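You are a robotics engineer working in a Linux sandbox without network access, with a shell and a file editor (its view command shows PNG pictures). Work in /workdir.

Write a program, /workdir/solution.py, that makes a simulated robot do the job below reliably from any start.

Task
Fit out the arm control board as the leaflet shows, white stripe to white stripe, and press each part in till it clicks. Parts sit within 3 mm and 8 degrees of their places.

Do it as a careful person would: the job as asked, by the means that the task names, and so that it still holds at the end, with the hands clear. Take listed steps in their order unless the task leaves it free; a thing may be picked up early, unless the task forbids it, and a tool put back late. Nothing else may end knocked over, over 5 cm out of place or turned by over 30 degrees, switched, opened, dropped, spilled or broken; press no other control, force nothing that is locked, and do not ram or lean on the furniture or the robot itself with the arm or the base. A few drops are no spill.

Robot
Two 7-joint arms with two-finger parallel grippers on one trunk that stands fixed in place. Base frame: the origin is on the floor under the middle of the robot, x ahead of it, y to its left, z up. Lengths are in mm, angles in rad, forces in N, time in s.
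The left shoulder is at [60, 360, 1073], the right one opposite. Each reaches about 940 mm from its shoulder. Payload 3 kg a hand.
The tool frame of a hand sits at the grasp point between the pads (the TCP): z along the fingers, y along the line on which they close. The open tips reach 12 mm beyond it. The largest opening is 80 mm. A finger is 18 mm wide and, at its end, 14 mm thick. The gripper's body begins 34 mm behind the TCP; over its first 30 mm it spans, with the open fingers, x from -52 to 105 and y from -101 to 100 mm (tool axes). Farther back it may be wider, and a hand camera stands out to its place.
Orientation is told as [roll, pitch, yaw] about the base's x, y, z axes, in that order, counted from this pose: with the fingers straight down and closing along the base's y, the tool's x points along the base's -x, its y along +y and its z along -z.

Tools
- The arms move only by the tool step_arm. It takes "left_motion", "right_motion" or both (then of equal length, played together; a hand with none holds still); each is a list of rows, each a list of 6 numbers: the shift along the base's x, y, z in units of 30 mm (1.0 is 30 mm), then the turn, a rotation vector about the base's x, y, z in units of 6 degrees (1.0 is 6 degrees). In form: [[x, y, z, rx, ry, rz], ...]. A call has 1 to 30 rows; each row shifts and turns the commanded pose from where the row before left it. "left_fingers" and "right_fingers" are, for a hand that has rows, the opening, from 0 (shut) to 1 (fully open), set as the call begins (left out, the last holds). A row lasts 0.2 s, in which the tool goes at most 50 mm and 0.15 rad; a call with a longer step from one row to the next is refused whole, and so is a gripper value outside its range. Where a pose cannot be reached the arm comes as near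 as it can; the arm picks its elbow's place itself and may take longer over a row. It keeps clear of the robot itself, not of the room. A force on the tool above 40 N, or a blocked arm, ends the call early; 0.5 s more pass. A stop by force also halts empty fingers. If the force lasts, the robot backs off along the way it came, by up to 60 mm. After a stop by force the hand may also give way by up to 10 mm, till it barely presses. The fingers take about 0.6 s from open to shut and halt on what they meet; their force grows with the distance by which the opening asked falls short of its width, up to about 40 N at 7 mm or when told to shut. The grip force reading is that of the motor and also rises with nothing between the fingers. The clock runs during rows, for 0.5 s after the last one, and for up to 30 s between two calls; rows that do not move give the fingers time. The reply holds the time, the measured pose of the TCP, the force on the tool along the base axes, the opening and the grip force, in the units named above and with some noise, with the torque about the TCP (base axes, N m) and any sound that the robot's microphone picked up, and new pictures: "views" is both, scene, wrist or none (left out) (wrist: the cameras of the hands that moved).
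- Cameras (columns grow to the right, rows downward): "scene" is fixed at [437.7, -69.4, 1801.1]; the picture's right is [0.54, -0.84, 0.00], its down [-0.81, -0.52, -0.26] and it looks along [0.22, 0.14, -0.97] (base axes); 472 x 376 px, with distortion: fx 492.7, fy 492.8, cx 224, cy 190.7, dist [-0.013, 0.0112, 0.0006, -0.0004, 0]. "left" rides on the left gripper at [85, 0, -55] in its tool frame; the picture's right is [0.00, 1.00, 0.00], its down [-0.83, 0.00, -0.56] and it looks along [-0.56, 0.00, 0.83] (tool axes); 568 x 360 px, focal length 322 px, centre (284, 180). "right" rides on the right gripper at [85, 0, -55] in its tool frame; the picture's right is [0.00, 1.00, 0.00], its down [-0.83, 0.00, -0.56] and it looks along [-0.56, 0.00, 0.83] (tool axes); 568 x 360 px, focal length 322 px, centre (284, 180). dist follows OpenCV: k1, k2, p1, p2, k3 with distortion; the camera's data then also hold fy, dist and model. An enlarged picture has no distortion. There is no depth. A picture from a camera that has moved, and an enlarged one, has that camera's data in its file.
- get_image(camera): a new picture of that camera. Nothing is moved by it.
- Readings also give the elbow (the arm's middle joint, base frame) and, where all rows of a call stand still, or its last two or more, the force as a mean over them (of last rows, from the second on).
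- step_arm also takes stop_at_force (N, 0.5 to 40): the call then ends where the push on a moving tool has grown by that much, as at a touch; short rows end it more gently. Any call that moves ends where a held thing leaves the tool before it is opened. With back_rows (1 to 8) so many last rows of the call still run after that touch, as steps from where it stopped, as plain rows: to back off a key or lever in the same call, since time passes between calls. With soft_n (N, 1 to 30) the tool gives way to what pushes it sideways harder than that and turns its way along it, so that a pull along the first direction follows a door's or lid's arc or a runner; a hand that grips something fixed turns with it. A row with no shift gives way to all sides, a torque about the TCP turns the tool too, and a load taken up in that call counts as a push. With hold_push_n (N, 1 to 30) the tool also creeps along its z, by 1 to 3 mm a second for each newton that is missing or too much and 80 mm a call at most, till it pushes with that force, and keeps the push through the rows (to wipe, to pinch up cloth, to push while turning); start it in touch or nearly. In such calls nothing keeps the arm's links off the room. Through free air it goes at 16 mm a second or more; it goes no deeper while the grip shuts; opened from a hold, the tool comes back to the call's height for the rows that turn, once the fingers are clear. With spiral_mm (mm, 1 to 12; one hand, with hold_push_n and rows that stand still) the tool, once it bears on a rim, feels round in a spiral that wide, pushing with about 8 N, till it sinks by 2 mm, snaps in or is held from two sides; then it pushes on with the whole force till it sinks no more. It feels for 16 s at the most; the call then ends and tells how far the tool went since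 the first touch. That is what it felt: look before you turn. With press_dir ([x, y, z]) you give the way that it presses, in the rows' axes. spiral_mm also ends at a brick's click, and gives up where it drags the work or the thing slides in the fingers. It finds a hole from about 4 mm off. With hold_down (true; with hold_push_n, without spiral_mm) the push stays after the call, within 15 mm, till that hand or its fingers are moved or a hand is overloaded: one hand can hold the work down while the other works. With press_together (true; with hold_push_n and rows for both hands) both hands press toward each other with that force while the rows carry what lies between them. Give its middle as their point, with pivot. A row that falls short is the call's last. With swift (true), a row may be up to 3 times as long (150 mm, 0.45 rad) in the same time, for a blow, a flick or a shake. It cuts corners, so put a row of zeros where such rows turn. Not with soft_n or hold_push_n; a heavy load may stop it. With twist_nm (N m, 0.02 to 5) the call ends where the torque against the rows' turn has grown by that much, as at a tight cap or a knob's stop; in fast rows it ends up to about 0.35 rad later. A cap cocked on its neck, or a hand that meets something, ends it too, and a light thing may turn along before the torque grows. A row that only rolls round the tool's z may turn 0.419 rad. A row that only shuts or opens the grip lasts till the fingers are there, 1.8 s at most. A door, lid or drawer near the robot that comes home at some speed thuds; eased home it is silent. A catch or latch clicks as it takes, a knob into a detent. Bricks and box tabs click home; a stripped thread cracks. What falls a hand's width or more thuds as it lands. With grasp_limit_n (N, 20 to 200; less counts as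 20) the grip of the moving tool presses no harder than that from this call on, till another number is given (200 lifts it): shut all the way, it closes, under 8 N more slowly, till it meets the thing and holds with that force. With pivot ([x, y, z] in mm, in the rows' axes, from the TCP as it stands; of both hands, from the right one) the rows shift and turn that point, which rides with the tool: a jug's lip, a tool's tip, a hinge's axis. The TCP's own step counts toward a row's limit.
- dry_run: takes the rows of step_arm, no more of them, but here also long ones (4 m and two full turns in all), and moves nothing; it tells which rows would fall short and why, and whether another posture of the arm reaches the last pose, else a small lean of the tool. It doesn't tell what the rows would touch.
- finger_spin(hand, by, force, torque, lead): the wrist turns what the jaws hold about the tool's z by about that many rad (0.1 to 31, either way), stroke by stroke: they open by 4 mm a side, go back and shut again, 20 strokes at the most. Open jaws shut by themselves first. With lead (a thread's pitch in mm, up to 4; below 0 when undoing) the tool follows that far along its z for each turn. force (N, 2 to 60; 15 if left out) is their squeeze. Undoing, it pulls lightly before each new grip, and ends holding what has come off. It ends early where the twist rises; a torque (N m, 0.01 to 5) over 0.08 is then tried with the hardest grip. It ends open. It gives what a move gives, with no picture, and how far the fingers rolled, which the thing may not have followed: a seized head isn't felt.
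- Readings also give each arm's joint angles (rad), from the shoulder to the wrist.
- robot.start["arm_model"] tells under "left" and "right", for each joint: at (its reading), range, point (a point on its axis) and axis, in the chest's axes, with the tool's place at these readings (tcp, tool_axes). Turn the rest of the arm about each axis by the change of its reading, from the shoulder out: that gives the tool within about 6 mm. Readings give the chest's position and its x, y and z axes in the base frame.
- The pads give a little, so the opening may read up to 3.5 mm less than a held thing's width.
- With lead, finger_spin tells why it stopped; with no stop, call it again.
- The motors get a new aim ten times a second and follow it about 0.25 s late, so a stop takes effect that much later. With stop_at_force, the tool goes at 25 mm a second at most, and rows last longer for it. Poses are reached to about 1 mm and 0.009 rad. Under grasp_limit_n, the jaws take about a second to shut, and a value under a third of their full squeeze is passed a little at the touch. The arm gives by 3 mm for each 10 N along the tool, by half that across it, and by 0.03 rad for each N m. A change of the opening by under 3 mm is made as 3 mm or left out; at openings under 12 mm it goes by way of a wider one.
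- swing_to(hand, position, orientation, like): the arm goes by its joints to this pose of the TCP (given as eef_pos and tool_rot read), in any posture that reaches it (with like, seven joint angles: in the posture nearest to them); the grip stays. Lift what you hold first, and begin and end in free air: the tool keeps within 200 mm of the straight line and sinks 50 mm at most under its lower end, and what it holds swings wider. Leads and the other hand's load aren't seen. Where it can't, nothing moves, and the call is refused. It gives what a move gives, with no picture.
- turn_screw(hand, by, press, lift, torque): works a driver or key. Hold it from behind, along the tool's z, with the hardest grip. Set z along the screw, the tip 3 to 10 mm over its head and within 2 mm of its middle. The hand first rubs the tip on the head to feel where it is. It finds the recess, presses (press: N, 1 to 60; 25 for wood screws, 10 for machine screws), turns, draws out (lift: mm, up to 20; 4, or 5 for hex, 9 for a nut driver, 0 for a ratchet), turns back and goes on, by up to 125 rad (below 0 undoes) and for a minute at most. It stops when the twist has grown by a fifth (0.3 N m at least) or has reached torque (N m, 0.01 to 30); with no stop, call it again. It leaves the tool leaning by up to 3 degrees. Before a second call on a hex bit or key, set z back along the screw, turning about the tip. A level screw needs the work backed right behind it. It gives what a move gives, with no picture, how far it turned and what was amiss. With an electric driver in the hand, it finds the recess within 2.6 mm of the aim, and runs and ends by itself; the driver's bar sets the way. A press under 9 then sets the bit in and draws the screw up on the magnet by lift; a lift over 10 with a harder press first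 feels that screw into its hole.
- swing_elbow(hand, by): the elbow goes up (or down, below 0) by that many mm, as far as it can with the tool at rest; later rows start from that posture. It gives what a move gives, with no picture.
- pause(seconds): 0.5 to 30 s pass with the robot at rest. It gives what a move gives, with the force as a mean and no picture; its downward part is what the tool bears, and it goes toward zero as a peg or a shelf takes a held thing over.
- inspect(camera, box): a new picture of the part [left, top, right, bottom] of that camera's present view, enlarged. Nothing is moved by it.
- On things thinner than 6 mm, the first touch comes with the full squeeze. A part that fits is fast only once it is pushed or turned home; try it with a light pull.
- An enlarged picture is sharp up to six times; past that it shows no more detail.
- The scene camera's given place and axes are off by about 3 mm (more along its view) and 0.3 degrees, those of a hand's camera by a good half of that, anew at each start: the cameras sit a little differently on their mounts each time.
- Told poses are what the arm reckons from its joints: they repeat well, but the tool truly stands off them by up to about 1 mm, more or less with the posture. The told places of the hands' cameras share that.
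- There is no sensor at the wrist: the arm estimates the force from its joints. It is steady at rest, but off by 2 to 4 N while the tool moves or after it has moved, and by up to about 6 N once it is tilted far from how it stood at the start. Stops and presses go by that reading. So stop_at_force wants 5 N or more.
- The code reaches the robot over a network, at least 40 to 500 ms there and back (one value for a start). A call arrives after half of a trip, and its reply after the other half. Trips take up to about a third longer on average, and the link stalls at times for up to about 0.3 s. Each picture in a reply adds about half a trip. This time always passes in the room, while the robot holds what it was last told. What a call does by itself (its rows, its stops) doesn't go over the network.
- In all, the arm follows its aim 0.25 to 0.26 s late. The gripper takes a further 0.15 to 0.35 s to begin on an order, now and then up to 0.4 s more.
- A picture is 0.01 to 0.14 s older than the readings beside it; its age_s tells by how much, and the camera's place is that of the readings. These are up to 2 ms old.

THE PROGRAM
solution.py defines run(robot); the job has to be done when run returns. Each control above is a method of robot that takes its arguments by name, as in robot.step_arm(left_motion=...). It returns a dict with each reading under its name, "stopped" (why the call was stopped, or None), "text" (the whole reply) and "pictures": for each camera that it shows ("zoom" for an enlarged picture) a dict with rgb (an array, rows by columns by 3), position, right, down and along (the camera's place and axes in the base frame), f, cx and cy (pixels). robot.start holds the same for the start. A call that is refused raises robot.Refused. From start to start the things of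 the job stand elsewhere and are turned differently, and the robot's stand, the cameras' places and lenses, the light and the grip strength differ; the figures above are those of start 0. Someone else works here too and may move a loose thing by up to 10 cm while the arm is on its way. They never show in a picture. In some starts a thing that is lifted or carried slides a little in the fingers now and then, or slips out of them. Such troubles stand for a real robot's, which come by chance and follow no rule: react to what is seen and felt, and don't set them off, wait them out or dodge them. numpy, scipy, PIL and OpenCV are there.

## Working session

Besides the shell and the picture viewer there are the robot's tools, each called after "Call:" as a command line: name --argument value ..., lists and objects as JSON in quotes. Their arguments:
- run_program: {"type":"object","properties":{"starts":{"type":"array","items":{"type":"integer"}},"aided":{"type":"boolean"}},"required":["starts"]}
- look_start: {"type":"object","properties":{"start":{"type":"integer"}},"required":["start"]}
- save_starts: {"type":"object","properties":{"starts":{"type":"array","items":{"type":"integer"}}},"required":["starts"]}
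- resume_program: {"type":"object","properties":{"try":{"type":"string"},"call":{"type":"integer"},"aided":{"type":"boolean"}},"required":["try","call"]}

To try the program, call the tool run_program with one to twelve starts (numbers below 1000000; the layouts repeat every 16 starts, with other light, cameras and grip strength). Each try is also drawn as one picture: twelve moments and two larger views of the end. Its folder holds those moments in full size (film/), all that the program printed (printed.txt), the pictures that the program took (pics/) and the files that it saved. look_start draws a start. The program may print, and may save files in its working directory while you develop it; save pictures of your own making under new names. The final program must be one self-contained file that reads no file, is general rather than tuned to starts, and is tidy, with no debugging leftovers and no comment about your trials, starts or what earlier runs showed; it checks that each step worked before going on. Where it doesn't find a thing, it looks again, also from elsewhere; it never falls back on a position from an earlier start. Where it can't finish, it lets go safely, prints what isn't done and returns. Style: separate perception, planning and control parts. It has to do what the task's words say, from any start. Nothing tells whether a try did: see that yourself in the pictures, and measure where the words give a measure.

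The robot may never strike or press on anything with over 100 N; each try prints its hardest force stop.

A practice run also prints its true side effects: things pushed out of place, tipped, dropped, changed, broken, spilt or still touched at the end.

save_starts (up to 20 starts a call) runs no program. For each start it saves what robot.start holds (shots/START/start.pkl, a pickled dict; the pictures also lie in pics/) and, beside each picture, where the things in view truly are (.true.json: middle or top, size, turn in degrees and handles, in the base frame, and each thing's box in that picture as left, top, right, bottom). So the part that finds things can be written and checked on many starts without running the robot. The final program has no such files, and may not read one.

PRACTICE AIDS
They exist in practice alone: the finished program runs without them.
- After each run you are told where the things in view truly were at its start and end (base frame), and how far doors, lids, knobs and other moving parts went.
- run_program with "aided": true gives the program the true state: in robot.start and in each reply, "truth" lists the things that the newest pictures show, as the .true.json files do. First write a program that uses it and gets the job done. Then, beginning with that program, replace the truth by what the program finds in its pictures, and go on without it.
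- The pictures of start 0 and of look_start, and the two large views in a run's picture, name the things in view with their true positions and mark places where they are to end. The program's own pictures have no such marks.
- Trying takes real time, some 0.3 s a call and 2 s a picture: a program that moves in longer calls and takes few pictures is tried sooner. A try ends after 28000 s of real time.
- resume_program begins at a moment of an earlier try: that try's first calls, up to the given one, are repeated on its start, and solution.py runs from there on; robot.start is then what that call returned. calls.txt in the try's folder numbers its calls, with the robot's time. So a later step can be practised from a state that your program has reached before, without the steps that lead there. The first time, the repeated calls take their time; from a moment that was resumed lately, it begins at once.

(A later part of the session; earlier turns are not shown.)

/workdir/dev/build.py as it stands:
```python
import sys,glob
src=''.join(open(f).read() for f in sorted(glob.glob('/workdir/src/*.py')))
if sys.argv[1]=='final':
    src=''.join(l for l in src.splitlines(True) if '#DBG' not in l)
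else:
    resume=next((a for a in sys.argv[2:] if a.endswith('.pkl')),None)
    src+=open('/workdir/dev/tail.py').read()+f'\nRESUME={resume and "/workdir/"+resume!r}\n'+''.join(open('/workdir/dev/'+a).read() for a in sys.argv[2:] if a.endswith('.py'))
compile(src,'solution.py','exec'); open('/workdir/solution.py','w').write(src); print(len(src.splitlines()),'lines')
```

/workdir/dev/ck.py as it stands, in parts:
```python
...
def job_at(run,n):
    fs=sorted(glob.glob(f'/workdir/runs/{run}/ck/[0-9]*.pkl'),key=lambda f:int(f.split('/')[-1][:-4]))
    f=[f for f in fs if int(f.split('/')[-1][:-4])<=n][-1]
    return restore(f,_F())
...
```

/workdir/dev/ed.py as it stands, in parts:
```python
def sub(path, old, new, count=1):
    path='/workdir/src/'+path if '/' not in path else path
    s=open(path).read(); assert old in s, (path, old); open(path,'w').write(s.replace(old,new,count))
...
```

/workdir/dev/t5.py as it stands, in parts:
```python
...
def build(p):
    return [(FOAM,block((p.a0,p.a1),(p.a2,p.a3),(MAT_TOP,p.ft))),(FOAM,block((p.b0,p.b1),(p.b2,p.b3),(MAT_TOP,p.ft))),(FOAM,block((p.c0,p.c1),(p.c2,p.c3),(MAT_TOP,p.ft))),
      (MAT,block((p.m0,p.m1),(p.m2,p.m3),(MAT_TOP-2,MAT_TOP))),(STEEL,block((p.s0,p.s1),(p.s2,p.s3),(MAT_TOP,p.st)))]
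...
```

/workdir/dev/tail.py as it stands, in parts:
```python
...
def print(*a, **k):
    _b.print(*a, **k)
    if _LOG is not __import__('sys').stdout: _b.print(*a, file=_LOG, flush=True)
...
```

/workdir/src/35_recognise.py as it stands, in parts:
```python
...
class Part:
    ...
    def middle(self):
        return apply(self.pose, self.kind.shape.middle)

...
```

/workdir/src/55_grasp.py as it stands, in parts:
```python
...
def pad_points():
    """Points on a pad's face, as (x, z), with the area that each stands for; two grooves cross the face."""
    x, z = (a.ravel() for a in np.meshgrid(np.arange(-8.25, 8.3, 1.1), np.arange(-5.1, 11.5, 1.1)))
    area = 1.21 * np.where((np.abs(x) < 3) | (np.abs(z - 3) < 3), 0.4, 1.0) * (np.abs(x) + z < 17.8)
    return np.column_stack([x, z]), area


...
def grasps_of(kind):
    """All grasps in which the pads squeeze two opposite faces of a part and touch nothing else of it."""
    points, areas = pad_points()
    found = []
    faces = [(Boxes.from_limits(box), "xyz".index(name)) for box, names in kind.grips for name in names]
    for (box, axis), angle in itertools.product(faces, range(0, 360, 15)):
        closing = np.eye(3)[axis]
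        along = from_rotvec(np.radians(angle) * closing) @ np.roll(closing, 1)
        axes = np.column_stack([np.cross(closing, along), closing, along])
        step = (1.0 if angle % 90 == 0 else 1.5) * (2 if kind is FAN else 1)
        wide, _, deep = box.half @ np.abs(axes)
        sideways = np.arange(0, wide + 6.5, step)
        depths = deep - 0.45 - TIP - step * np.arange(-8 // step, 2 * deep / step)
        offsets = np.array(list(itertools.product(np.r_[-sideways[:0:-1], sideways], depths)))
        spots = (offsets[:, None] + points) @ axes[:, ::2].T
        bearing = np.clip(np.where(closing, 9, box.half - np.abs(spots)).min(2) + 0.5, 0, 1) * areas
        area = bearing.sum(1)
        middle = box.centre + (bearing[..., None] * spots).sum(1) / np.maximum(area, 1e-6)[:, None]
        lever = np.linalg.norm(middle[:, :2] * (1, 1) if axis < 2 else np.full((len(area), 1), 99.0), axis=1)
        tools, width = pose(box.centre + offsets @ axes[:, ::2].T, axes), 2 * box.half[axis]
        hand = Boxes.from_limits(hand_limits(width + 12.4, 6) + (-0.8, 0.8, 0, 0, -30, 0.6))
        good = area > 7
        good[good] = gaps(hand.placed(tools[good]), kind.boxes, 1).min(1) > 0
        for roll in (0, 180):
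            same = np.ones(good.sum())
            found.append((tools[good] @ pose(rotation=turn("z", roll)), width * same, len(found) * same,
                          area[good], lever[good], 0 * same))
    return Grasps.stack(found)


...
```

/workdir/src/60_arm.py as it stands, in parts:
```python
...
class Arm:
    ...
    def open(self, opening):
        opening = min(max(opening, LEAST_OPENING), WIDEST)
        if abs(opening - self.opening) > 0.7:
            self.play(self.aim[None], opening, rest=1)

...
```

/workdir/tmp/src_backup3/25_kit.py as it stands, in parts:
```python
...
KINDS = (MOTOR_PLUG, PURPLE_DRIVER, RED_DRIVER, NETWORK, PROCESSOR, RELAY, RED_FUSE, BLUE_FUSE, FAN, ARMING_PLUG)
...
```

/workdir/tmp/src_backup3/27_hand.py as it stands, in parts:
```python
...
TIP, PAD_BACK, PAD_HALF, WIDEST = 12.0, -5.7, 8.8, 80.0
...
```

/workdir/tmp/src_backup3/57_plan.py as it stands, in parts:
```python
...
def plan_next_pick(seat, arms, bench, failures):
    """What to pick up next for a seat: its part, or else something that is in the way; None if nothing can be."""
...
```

View /workdir/tmp/leafs.png

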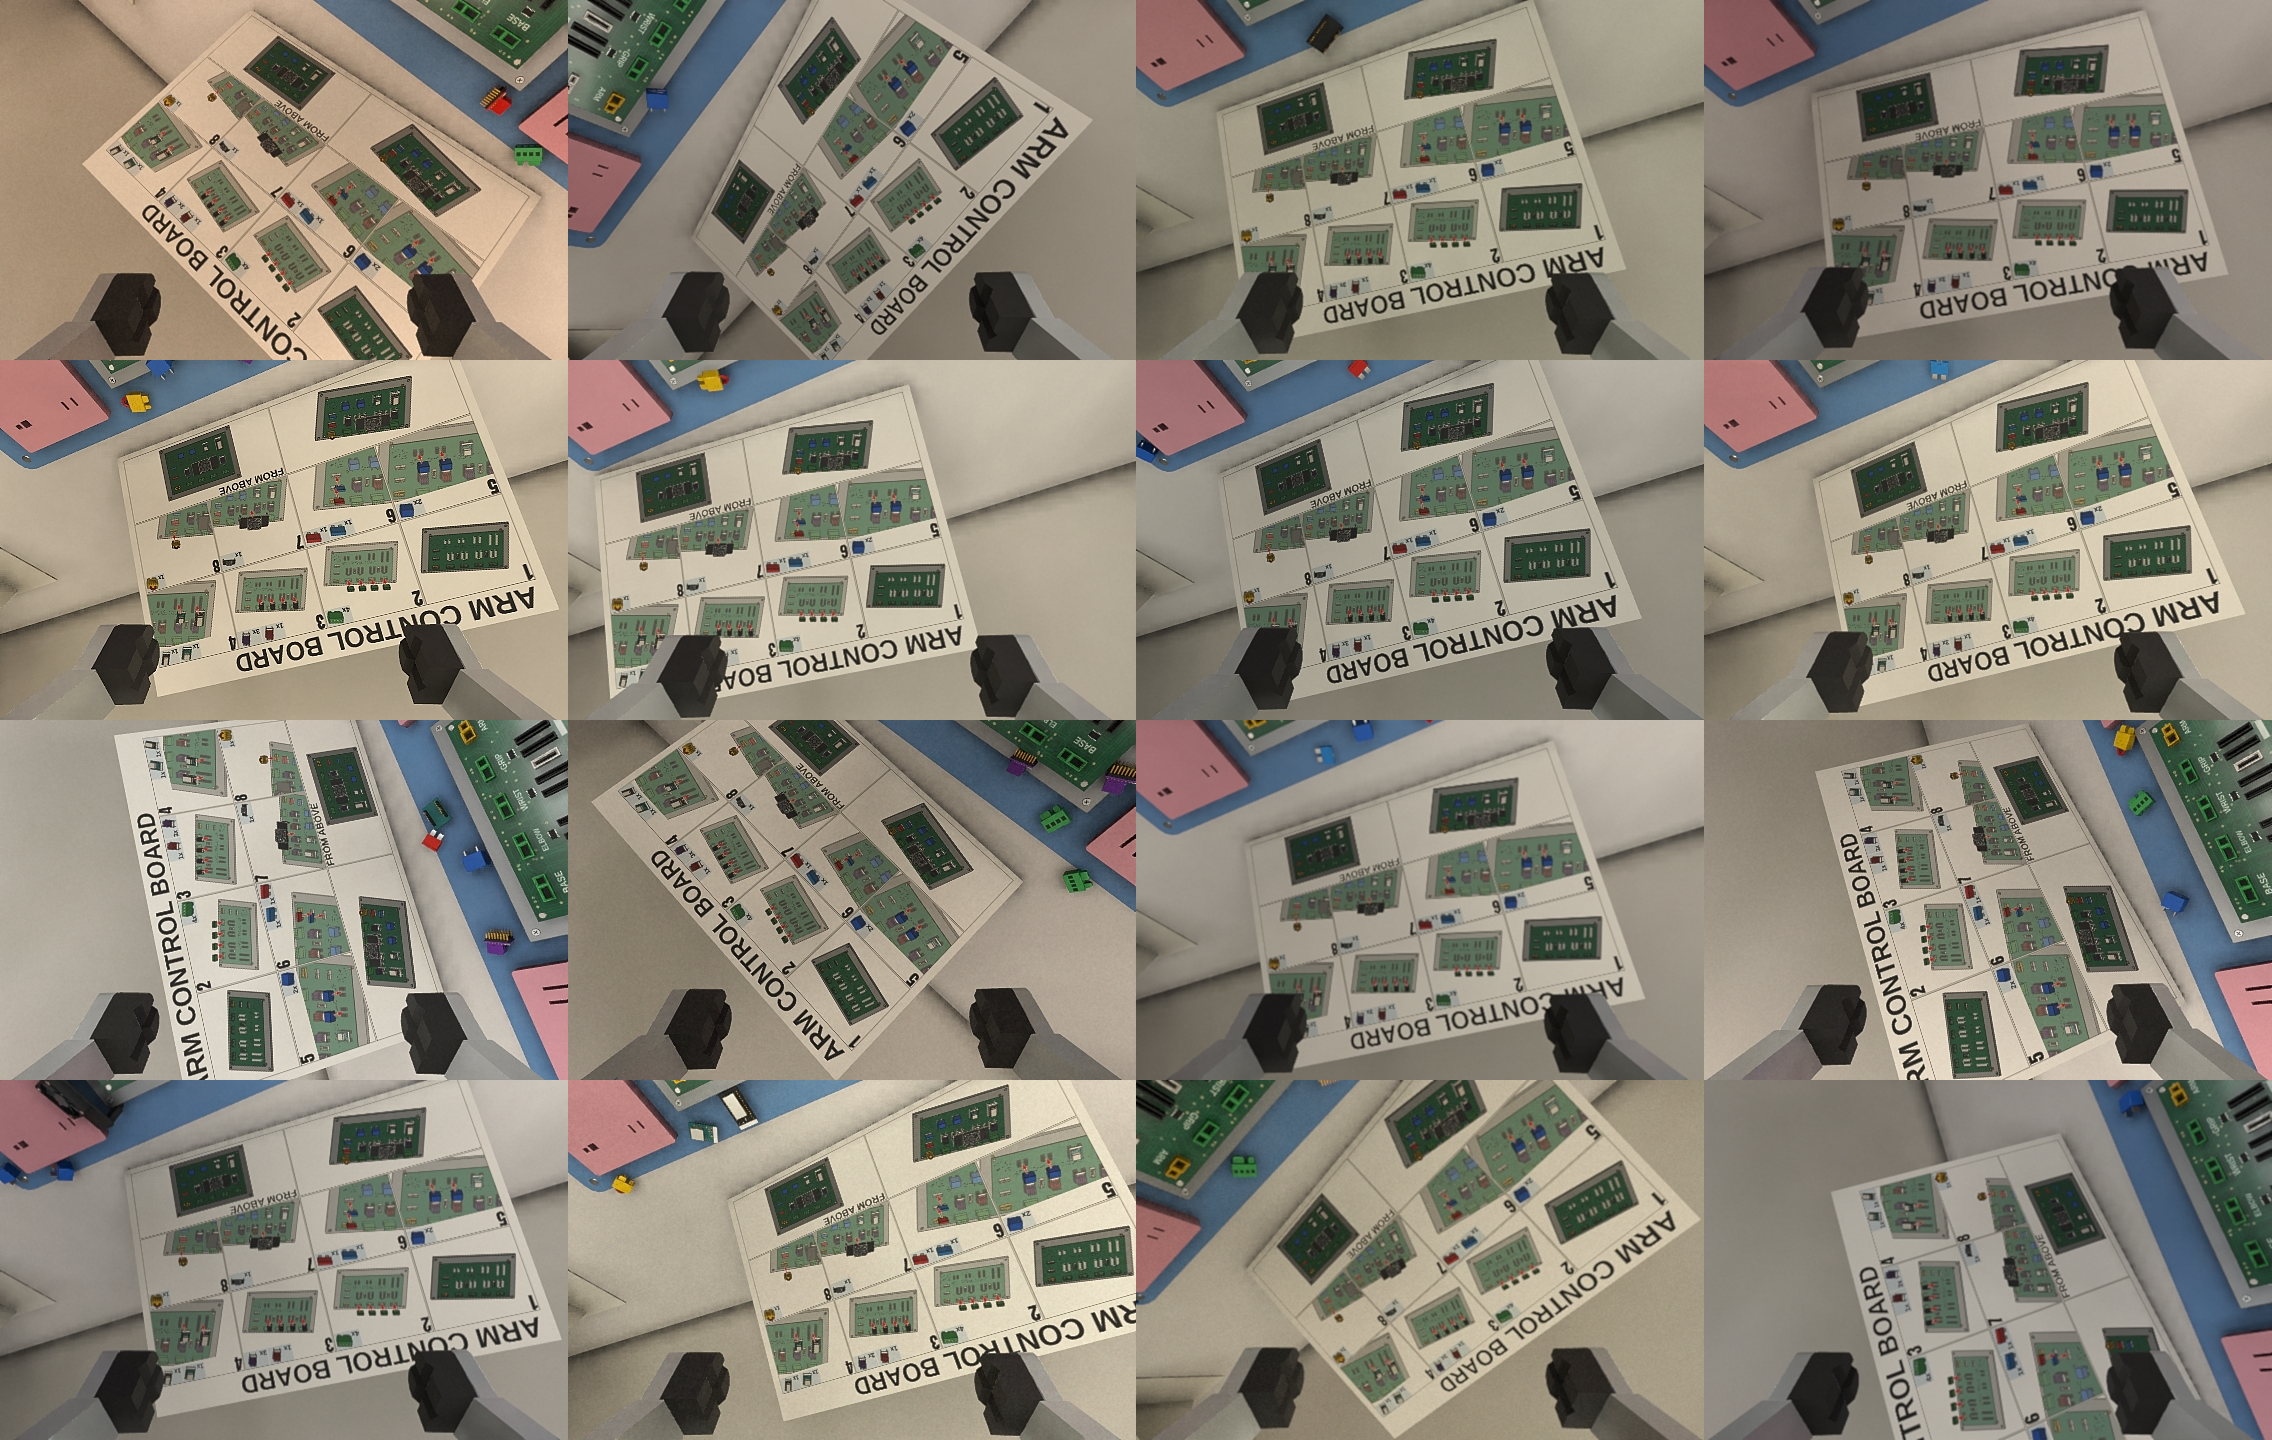

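```bash
cd /workdir; export OPENBLAS_NUM_THREADS=1; cp -r src tmp/src_backup4; ls dev; cat dev/lib.py; cat dev/ck.py; cat dev/ed.py; sed -n 1,200p dev/drops.py
```

```text
a1.py
all7.sh
bad.py
base.py
brief.py
build.py
ck.py
data.py
drops.py
dsheet.py
e1.py
e2.py
ed.py
fake.py
landings.py
lib.py
mont.py
pick.py
pickstats.py
pmodels.py
probe2.py
probe3.py
probe_base.py
pushes.py
seg.sh
show.py
slips.py
stop1.py
t1.py
t10.py
t11.py
t12.py
t13.py
t14.py
t15.py
t2.py
t3.py
t4.py
t46.py
t47.py
t47b.py
t5.py
t6.py
t7.py
t8.py
t9.py
tail.py
tpin.py
treg.py
x1.py
x2.py
x3.py
x4.py
import glob,pickle,time,sys,os
for _f in sorted(glob.glob('/workdir/src/*.py')):
    exec(compile(open(_f).read(),_f,'exec'),globals())
np.set_printoptions(precision=2,suppress=True,linewidth=170)
def campose(p): return pose(p['position'],Rotation.from_matrix(np.array([p['right'],p['down'],p['along']]).T).as_matrix())
def overlay(view,shape,frame,sc=1.0,col=(0,255,255),im=None,reach=.7):
    if im is None: im=cv2.resize(view.rgb[...,::-1].copy(),None,fx=sc,fy=sc,interpolation=cv2.INTER_CUBIC if sc>1 else cv2.INTER_AREA)
    s=Scan(view,shape,frame,reach,4000)
    if len(s.index):
        _,g,t=s.match(frame,np.zeros(3),1.5*s.step)
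        for (u,v),w in zip((view.project(s.points)+.5)*sc,t):
            if 0<=u<im.shape[1] and 0<=v<im.shape[0]:
                cv2.circle(im,(int((u-.5)*16),int((v-.5)*16)),10,col if w>.4 else (0,0,255),-1,cv2.LINE_8,4)
    return im
def sheet(ims,cols,out):
    h=max(i.shape[0] for i in ims);w=max(i.shape[1] for i in ims)
    W=np.zeros(((len(ims)+cols-1)//cols*h,cols*w,3),np.uint8)
    for k,i in enumerate(ims): W[k//cols*h:k//cols*h+i.shape[0],k%cols*w:k%cols*w+i.shape[1]]=i
    cv2.imwrite(out,W)
from lib import *
OFFLINE=True
exec(compile(open('/workdir/dev/tail.py').read(),'tail','exec'),globals())
class _F:
    class Refused(Exception): pass
    start=None
def job_at(run,n):
    fs=sorted(glob.glob(f'/workdir/runs/{run}/ck/[0-9]*.pkl'),key=lambda f:int(f.split('/')[-1][:-4]))
    f=[f for f in fs if int(f.split('/')[-1][:-4])<=n][-1]
    return restore(f,_F())
SEATS=sum(STEPS,[])
def sub(path, old, new, count=1):
    path='/workdir/src/'+path if '/' not in path else path
    s=open(path).read(); assert old in s, (path, old); open(path,'w').write(s.replace(old,new,count))
def between(path, start, end, new):
    path='/workdir/src/'+path
    s=open(path).read(); a=s.index(start); b=s.index(end,a) if end else len(s); open(path,'w').write(s[:a]+new+s[b:])
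"""Resting poses of parts dropped over my own box model of the bench; then whether the planner finds a pick."""
from ck import *
import mujoco,io,contextlib
from multiprocessing import Pool
def geoms(B,extra=''):
    return ''.join('<geom type="box" pos="%f %f %f" quat="%f %f %f %f" size="%f %f %f" %s/>'%(*(c/1000),*np.roll(Rotation.from_matrix(a*[1,1,np.linalg.det(a)]).as_quat(),1),*(h/1000),extra) for c,a,h in zip(B.centre,B.axes,B.half))
def scene(i,run):
    with contextlib.redirect_stdout(io.StringIO()): j=job_at(run,250)
    b=j.bench; b.loose=[]; b.fitted=[Part(s.kind,s.poses(b.board)[0]) for s in SEATS[:i]]
    for a in j.arms: a.held=None
    return j
def drop(j,i,rng):
    b=j.bench; s=SEATS[i]; t=rng.uniform()**.6
    st=apply(b.board,(rng.choice([-110,-30]),0,110)); st[1]*=.3
    at=st+(apply(b.board,(s.x,s.y,45))-st)*t
    R=Rotation.random(random_state=rng.integers(1e9)) if t<.6 else Rotation.from_matrix(s.poses(b.board)[0][:3,:3])*Rotation.from_rotvec(rng.normal(0,.25,3))
    lim=[TABLE_LIMITS,MAT_LIMITS,PLATE_LIMITS,CIRCUIT_LIMITS,*FOAM_PADS,*(l for _,l in sockets())]
    fixed=Boxes.join([Boxes.from_limits(lim).placed(b.board),Boxes.from_limits([LEAFLET_LIMITS]).placed(b.leaflet)]+[p.boxes for p in b.fitted])
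    xml=f'<mujoco><option timestep="0.0004" cone="elliptic"/><default><geom solref="0.002 0.5" friction="0.6"/></default><worldbody>{geoms(fixed)}<body pos="%f %f %f" quat="%f %f %f %f"><freejoint/>{geoms(s.kind.boxes)}</body></worldbody></mujoco>'%(*(at/1000),*np.roll(R.as_quat(),1))
    m=mujoco.MjModel.from_xml_string(xml); d=mujoco.MjData(m); d.qvel[:2]=rng.normal(0,.06,2); d.qvel[3:]=rng.normal(0,3,3)
    mujoco.mj_step(m,d,4000)
    return pose(d.qpos[:3]*1000,Rotation.from_quat(np.roll(d.qpos[3:],-1)).as_matrix())
RUNS=['029_start%d'%n for n in (50,52,55,56,57,58,59,60,62)]
def one(seed):
    rng=np.random.default_rng(seed); i=int(rng.choice([0,1,2,3,4,5,6,7,8,9,10,11,12,12,13,13,14,15,15])); run=RUNS[seed%9]
    j=scene(i,run); P=drop(j,i,rng); part=Part(SEATS[i].kind,P); j.bench.loose=[part]
    plan=plan_next_pick(SEATS[i],j.arms,j.bench,[])
    return seed,run,i,P,apply(inverse(j.bench.board),part.middle),plan and plan.cost,plan and plan.aside
if __name__=='__main__':
    R=[]
    with Pool(2) as P:
        for r in P.imap_unordered(one,range(int(sys.argv[1]))): R.append(r); pickle.dump(R,open('../tmp/drops.pkl','wb'))
```

```bash
cd /workdir/dev; export OPENBLAS_NUM_THREADS=1; cat > x5.py <<'E'
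from ck import *
points,areas=pad_points()
print(np.unique(points[:,1]))
for k in KINDS:
    g=grasps_of(k)
    print(k.name,len(g),(g.area<9).sum(),(g.area<12).sum(),(g.area<16).sum())
E
python x5.py; cat pickstats.py; grep -h "PICK\|closed" ../runs/02[5-9]_start*/log.txt | grep -A1 "PICK" | grep -A1 -E "area ([0-9]|1[0-5])\.[0-9]+ " | head -70
```

```text
[-5.1 -4.  -2.9 -1.8 -0.7  0.4  1.5  2.6  3.7  4.8  5.9  7.   8.1  9.2 10.3 11.4]
motor plug 38384 1208 2644 4724
purple stepper driver 23380 3840 10496 15732
red stepper driver 23380 3840 10496 15732
network module 22640 3814 11460 17416
processor module 29452 3814 13316 20882
relay 41812 1260 2716 4912
10 A fuse 29504 1092 2636 4632
15 A fuse 29504 1092 2636 4632
fan 21630 646 1406 2520
arming plug 38456 1200 2860 4636
import re,glob,sys,collections
rows=[]
for d in sorted(sum((glob.glob('/workdir/runs/'+p+'*') for p in sys.argv[1:]),[])):
    try: L=open(d+'/log.txt').read().splitlines()
    except: continue
    cur=None
    for i,l in enumerate(L):
        m=re.search(r'\[(\d+) .*PICK (\w+) (.*?) \[.*cost (\S+) (aside)? *area (\S+) lean (\S+)',l)
        if m: cur=dict(run=d.split('/')[-1],n=int(m[1]),kind=m[3],cost=float(m[4]),aside=bool(m[5]),area=float(m[6]),lean=float(m[7]),f40=False)
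        if cur and '40 N' in l: cur['f40']=True
        m=re.search(r'\] closed (\S+) width (\S+)',l)
        if m and cur:
            cur['closed'],cur['width']=float(m[1]),float(m[2]); nxt=L[i+1]
            cur['ok']='examine' in nxt or any('examine' in x for x in L[i+1:i+4]) and not any('did not close' in x for x in L[i+1:i+4])
            rows.append(cur); cur=None
for lo,hi in ((0,10),(10,13),(13,16),(16,20),(20,29.99),(29.99,30.01),(30.01,50),(50,999)):
    R=[r for r in rows if lo<=r['area']<hi]; print(lo,hi,len(R),'fail',[(r['run'],r['n'],r['kind'][:6],r['area'],r['closed'],r['width'],r['f40']) for r in R if not r['ok']])
print([ (r['run'][-7:],r['n'],r['kind'][:6],r['width'],r['closed']) for r in rows if r['area']==30])
[480 759s] PICK left red stepper driver [662.2 171.7 753. ] cost 3.97  area 10.54 lean 1.53
[493 771s] closed 15.00 width 16.00 [-0.7 -0.6  1.1]
--
[685 1035s] PICK right network module [589.1 120.8 752.6] cost 6.60  area 7.02 lean 15.00
[693 1047s] closed 28.80 width 30.00 [-1.2 -0.1 -0.5]
--
[502 729s] PICK left purple stepper driver [598.3 393.8 747.9] cost 4.90  area 12.62 lean 17.03
[513 741s] closed 22.10 width 23.00 [ 1.8 -0.7  0. ]
--
[609 894s] PICK left purple stepper driver [656.3 215.5 754.6] cost 5.03  area 11.42 lean 14.36
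[623 908s] closed 22.30 width 23.00 [ 1.5 -2.1 -0.2]
--
[306 450s] PICK left motor plug [346.5  12.9 746.9] cost 5.45  area 7.20 lean 13.97
[318 464s] closed 20.70 width 22.00 [ 0.  -0.9  0.6]
--
[360 535s] PICK left motor plug [575.1 260.1 746.9] cost 6.23  area 15.73 lean 0.15
[374 549s] closed 20.70 width 22.00 [ 0.1  0.  -0.6]
--
[592 891s] PICK left purple stepper driver [655.1 100.6 749.1] cost 6.15  area 8.38 lean 22.80
[604 907s] closed 21.80 width 23.00 [-0.2  0.5 -0.3]
--
[845 1354s] PICK left relay [643.3  14.8 750.4] cost 6.79  area 8.64 lean 0.60
[855 1365s] closed 0.00 width 19.00 [ 0.2 -0.7  0.8]
[863 1381s] PICK left relay [643.3  14.2 750.5] cost 6.27  area 8.64 lean 0.39
[871 1391s] closed 0.00 width 19.00 [0.5 0.  1.3]
--
[382 569s] PICK left purple stepper driver [444.7 131.9 753.7] cost 4.35  area 9.09 lean 3.18
[393 579s] closed 15.00 width 16.00 [-0.3  1.1 -1.6]
--
[439 646s] PICK left purple stepper driver [314.4 278.3 750. ] cost 4.29  area 14.83 lean 10.88
[450 656s] closed 22.20 width 23.00 [-0.8  1.2 -1.4]
--
[497 734s] PICK left red stepper driver [658.5 160.1 750.5] cost 3.89  area 10.83 lean 6.84
[510 747s] closed 22.20 width 23.00 [ 1.4  1.3 -0.5]
--
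[200 311s] PICK left motor plug [708.1 316.  746.4] cost 4.36  area 15.49 lean 15.51
[213 324s] closed 20.80 width 22.00 [ 0.9 -0.9  0.6]
--
[260 400s] PICK left motor plug [644.9 309.2 745.8] cost 5.93  area 15.73 lean 0.54
[270 412s] closed 20.80 width 22.00 [-0.8  0.5 -0.4]
--
[616 952s] PICK left purple stepper driver [509.6  64.6 756.4] cost 3.96  area 13.56 lean 7.17
[629 964s] closed 22.30 width 23.00 [ 0.1 -0.1  1.1]
--
[327 488s] PICK right motor plug [ 698.3 -175.4  746.2] cost 6.02  area 15.70 lean 14.99
[337 502s] closed 20.70 width 22.00 [-0.3  0.8  3.1]
--
[460 691s] PICK right purple stepper driver [354.5 105.7 748.3] cost 3.32  area 14.83 lean 1.93
[471 703s] closed 22.10 width 23.00 [ 1.7  0.4 -0.4]
--
[644 1006s] PICK left purple stepper driver [692.8 -48.5 750.4] cost 4.07  area 10.20 lean 7.11
[657 1027s] closed 22.10 width 23.00 [0.2 1.3 5.6]
```

```bash
cd /workdir/dev; export OPENBLAS_NUM_THREADS=1; python - <<'E'
from ed import *
sub('55_grasp.py',"        good = area > 7\n","        good = (area > 7) & (bearing[:, points[:, 1] < TIP - 1].sum(1) > 1)\n")
sub('55_grasp.py',"np.linalg.norm(middle[:, :2] * (1, 1) if axis < 2 else np.full((len(area), 1), 99.0), axis=1)","np.linalg.norm(middle[:, :2], axis=1) if axis < 2 else np.full(len(area), 99.0)")
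E
cat > x5.py <<'E'
from ck import *
import re,io,contextlib
for k in KINDS:
    g=grasps_of(k)
    print(k.name,len(g),(g.area<9).sum(),(g.area<12).sum(),(g.area<16).sum())
for d in sorted(glob.glob('/workdir/runs/02[2-9]_start*')):
    try: L=open(d+'/log.txt').read().splitlines()
    except: continue
    for l in L:
        m=re.search(r'\[(\d+) .*PICK (\w+) (.*?) \[.*cost (\S+) (aside)? *area (\S+) lean (\S+)',l)
        if m and float(m[6])<10 and os.path.exists(f'{d}/ck/{m[1]}.pkl'):
            with contextlib.redirect_stdout(io.StringIO()): j=job_at(d.split('/')[-1],int(m[1]))
            seat=next(s for s in j.open_seats)
            p=plan_next_pick(seat,j.arms,j.bench,[])
            print(d[-11:],m[1],m[3],m[4],m[5],m[6],'->',p and (p.part.kind.name,round(p.cost,2),p.aside,round(p.grasp.area,1)),flush=True)
E
timeout 550 python x5.py 2>&1 | grep -v restored
```

```text
motor plug 38384 1208 2644 4724
purple stepper driver 23284 3808 10400 15636
red stepper driver 23284 3808 10400 15636
network module 22496 3782 11316 17272
processor module 29252 3782 13116 20682
relay 41784 1232 2688 4884
10 A fuse 29504 1092 2636 4632
15 A fuse 29504 1092 2636 4632
fan 21630 646 1406 2520
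arming plug 38456 1200 2860 4636
024_start42 414 purple stepper driver 4.35 None 9.09 -> ('purple stepper driver', np.float64(4.35), False, np.float64(9.1))
024_start45 730 relay 4.21 None 8.64 -> ('relay', np.float64(1.89), True, np.float64(30.0))
024_start45 746 relay 4.23 None 8.64 -> ('relay', np.float64(2.05), True, np.float64(30.0))
Traceback (most recent call last):
  File "/workdir/dev/x5.py", line 14, in <module>
    p=plan_next_pick(seat,j.arms,j.bench,[])
  File "/workdir/src/57_plan.py", line 126, in plan_next_pick
    or plan_removal(parts_near(parts, bench, 4 * ceiling), arms, bench, failures, ceiling))
                    ~~~~~~~~~~^^^^^^^^^^^^^^^^^^^^^^^^^^^
  File "/workdir/src/57_plan.py", line 110, in parts_near
    boxes = Boxes.join([part.boxes for part in parts])
  File "/workdir/src/10_geom.py", line 81, in join
    return Boxes(*(np.concatenate([getattr(g, name) for g in groups]) for name in ("centre", "axes", "half")))
  File "/workdir/src/10_geom.py", line 81, in <genexpr>
    return Boxes(*(np.concatenate([getattr(g, name) for g in groups]) for name in ("centre", "axes", "half")))
                   ~~~~~~~~~~~~~~^^^^^^^^^^^^^^^^^^^^^^^^^^^^^^^^^^^^
ValueError: need at least one array to concatenate
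```

```bash
cd /workdir/dev; export OPENBLAS_NUM_THREADS=1; sed -i "s/seat=next(s for s in j.open_seats)/seat=next(s for s in j.open_seats)\n            if not any(q.kind is seat.kind for q in j.bench.loose): print('skip',d[-11:],m[1]); continue/" x5.py; timeout 550 python x5.py 2>&1 | grep -v restored | tail -n +11; cd ..; python dev/build.py final; awk 'length>120{print FILENAME": "FNR": "length}' solution.py; python -m pyflakes solution.py 2>&1 | head; python -m pycodestyle --max-line-length=120 solution.py 2>&1 | head; grep -n "say(\|show(\|DBG\|checkpoint\|open(" solution.py
```

```text
024_start42 414 purple stepper driver 4.35 None 9.09 -> ('purple stepper driver', np.float64(4.35), False, np.float64(9.1))
024_start45 730 relay 4.21 None 8.64 -> ('relay', np.float64(1.89), True, np.float64(30.0))
024_start45 746 relay 4.23 None 8.64 -> ('relay', np.float64(2.05), True, np.float64(30.0))
skip 024_start46 815
029_start52 685 network module 6.60 None 7.02 -> ('network module', np.float64(6.6), False, np.float64(7.0))
029_start56 306 motor plug 5.45 None 7.20 -> ('motor plug', np.float64(5.45), False, np.float64(7.2))
029_start56 592 purple stepper driver 6.15 None 8.38 -> ('purple stepper driver', np.float64(6.15), False, np.float64(8.4))
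029_start56 845 relay 6.79 None 8.64 -> ('relay', np.float64(1.89), True, np.float64(30.0))
029_start56 863 relay 6.27 None 8.64 -> ('relay', np.float64(1.89), True, np.float64(30.0))
029_start58 382 purple stepper driver 4.35 None 9.09 -> ('purple stepper driver', np.float64(4.35), False, np.float64(9.1))
2418 lines
python3.13: No module named pyflakes
python3.13: No module named pycodestyle
1905:    def open(self, opening):
2100:        arm.open(grasp.width + 2 * PLAY)
2117:            arm.open(grasp.width + 2 * PLAY + 1)
2162:        arm.open(WIDEST)
2172:        taker.open(plan.take.width + 6)
2190:            taker.open(takes.width[0] + 7)
2194:        giver.open(give.width + 5)
2218:        arm.open(arm.opening + GIVE + 8)
2225:        arm.open(60)
2301:        arm.open(arm.opening + GIVE + 4)
```

```bash
cd /workdir; export OPENBLAS_NUM_THREADS=1; python - <<'E'
import re
p='dev/build.py'; s=open(p).read()
s=s.replace("if '#DBG' not in l)\n","if '#DBG' not in l)\n    import re; src=re.sub(r'\\n{4,}','\\n\\n\\n',src)\n")
open(p,'w').write(s)
E
python dev/build.py final; cat > dev/lint.py <<'E'
import ast,re,collections,builtins,symtable
src=open('/workdir/solution.py').read(); t=ast.parse(src)
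loads=collections.Counter()
for n in ast.walk(t):
    if isinstance(n,ast.Name) and isinstance(n.ctx,ast.Load): loads[n.id]+=1
    if isinstance(n,ast.Attribute) and isinstance(n.ctx,ast.Load): loads[n.attr]+=1
for n in ast.walk(t):
    if isinstance(n,(ast.FunctionDef,ast.ClassDef)) and not loads[n.name] and not n.name.startswith('__'): print('unused def',n.name)
    if isinstance(n,ast.Attribute) and isinstance(n.ctx,ast.Store) and not loads[n.attr]: print('unused attr',n.attr,n.lineno)
    if isinstance(n,(ast.Import,ast.ImportFrom)):
        for a in n.names:
            if not loads[a.asname or a.name]: print('unused import',a.name)
    if isinstance(n,ast.FunctionDef):
        L={x.id for x in ast.walk(n) if isinstance(x,ast.Name) and isinstance(x.ctx,ast.Load)}
        S={x.id for x in ast.walk(n) if isinstance(x,ast.Name) and isinstance(x.ctx,ast.Store)}|{a.arg for a in n.args.args}
        for v in S-L-{'_','self'}: print('unused local',n.name,v)
top=set()
for n in t.body:
    if isinstance(n,ast.Assign):
        for x in ast.walk(n):
            if isinstance(x,ast.Name) and isinstance(x.ctx,ast.Store) and not loads[x.id]: print('unused const',x.id)
g={}; exec(src,g)
def walk(s):
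    for y in s.get_symbols():
        if y.is_global() and y.is_referenced() and y.get_name() not in g and not hasattr(builtins,y.get_name()): print('undefined',y.get_name(),s.get_name())
    for c in s.get_children(): walk(c)
walk(symtable.symtable(src,'s','exec'))
print([l for l in src.splitlines() if len(l)>120 or l!=l.rstrip()])
E
python dev/lint.py
```

```text
2416 lines
unused def run
undefined x top
undefined leg top
undefined limits top
undefined y top
undefined kind top
[]
```

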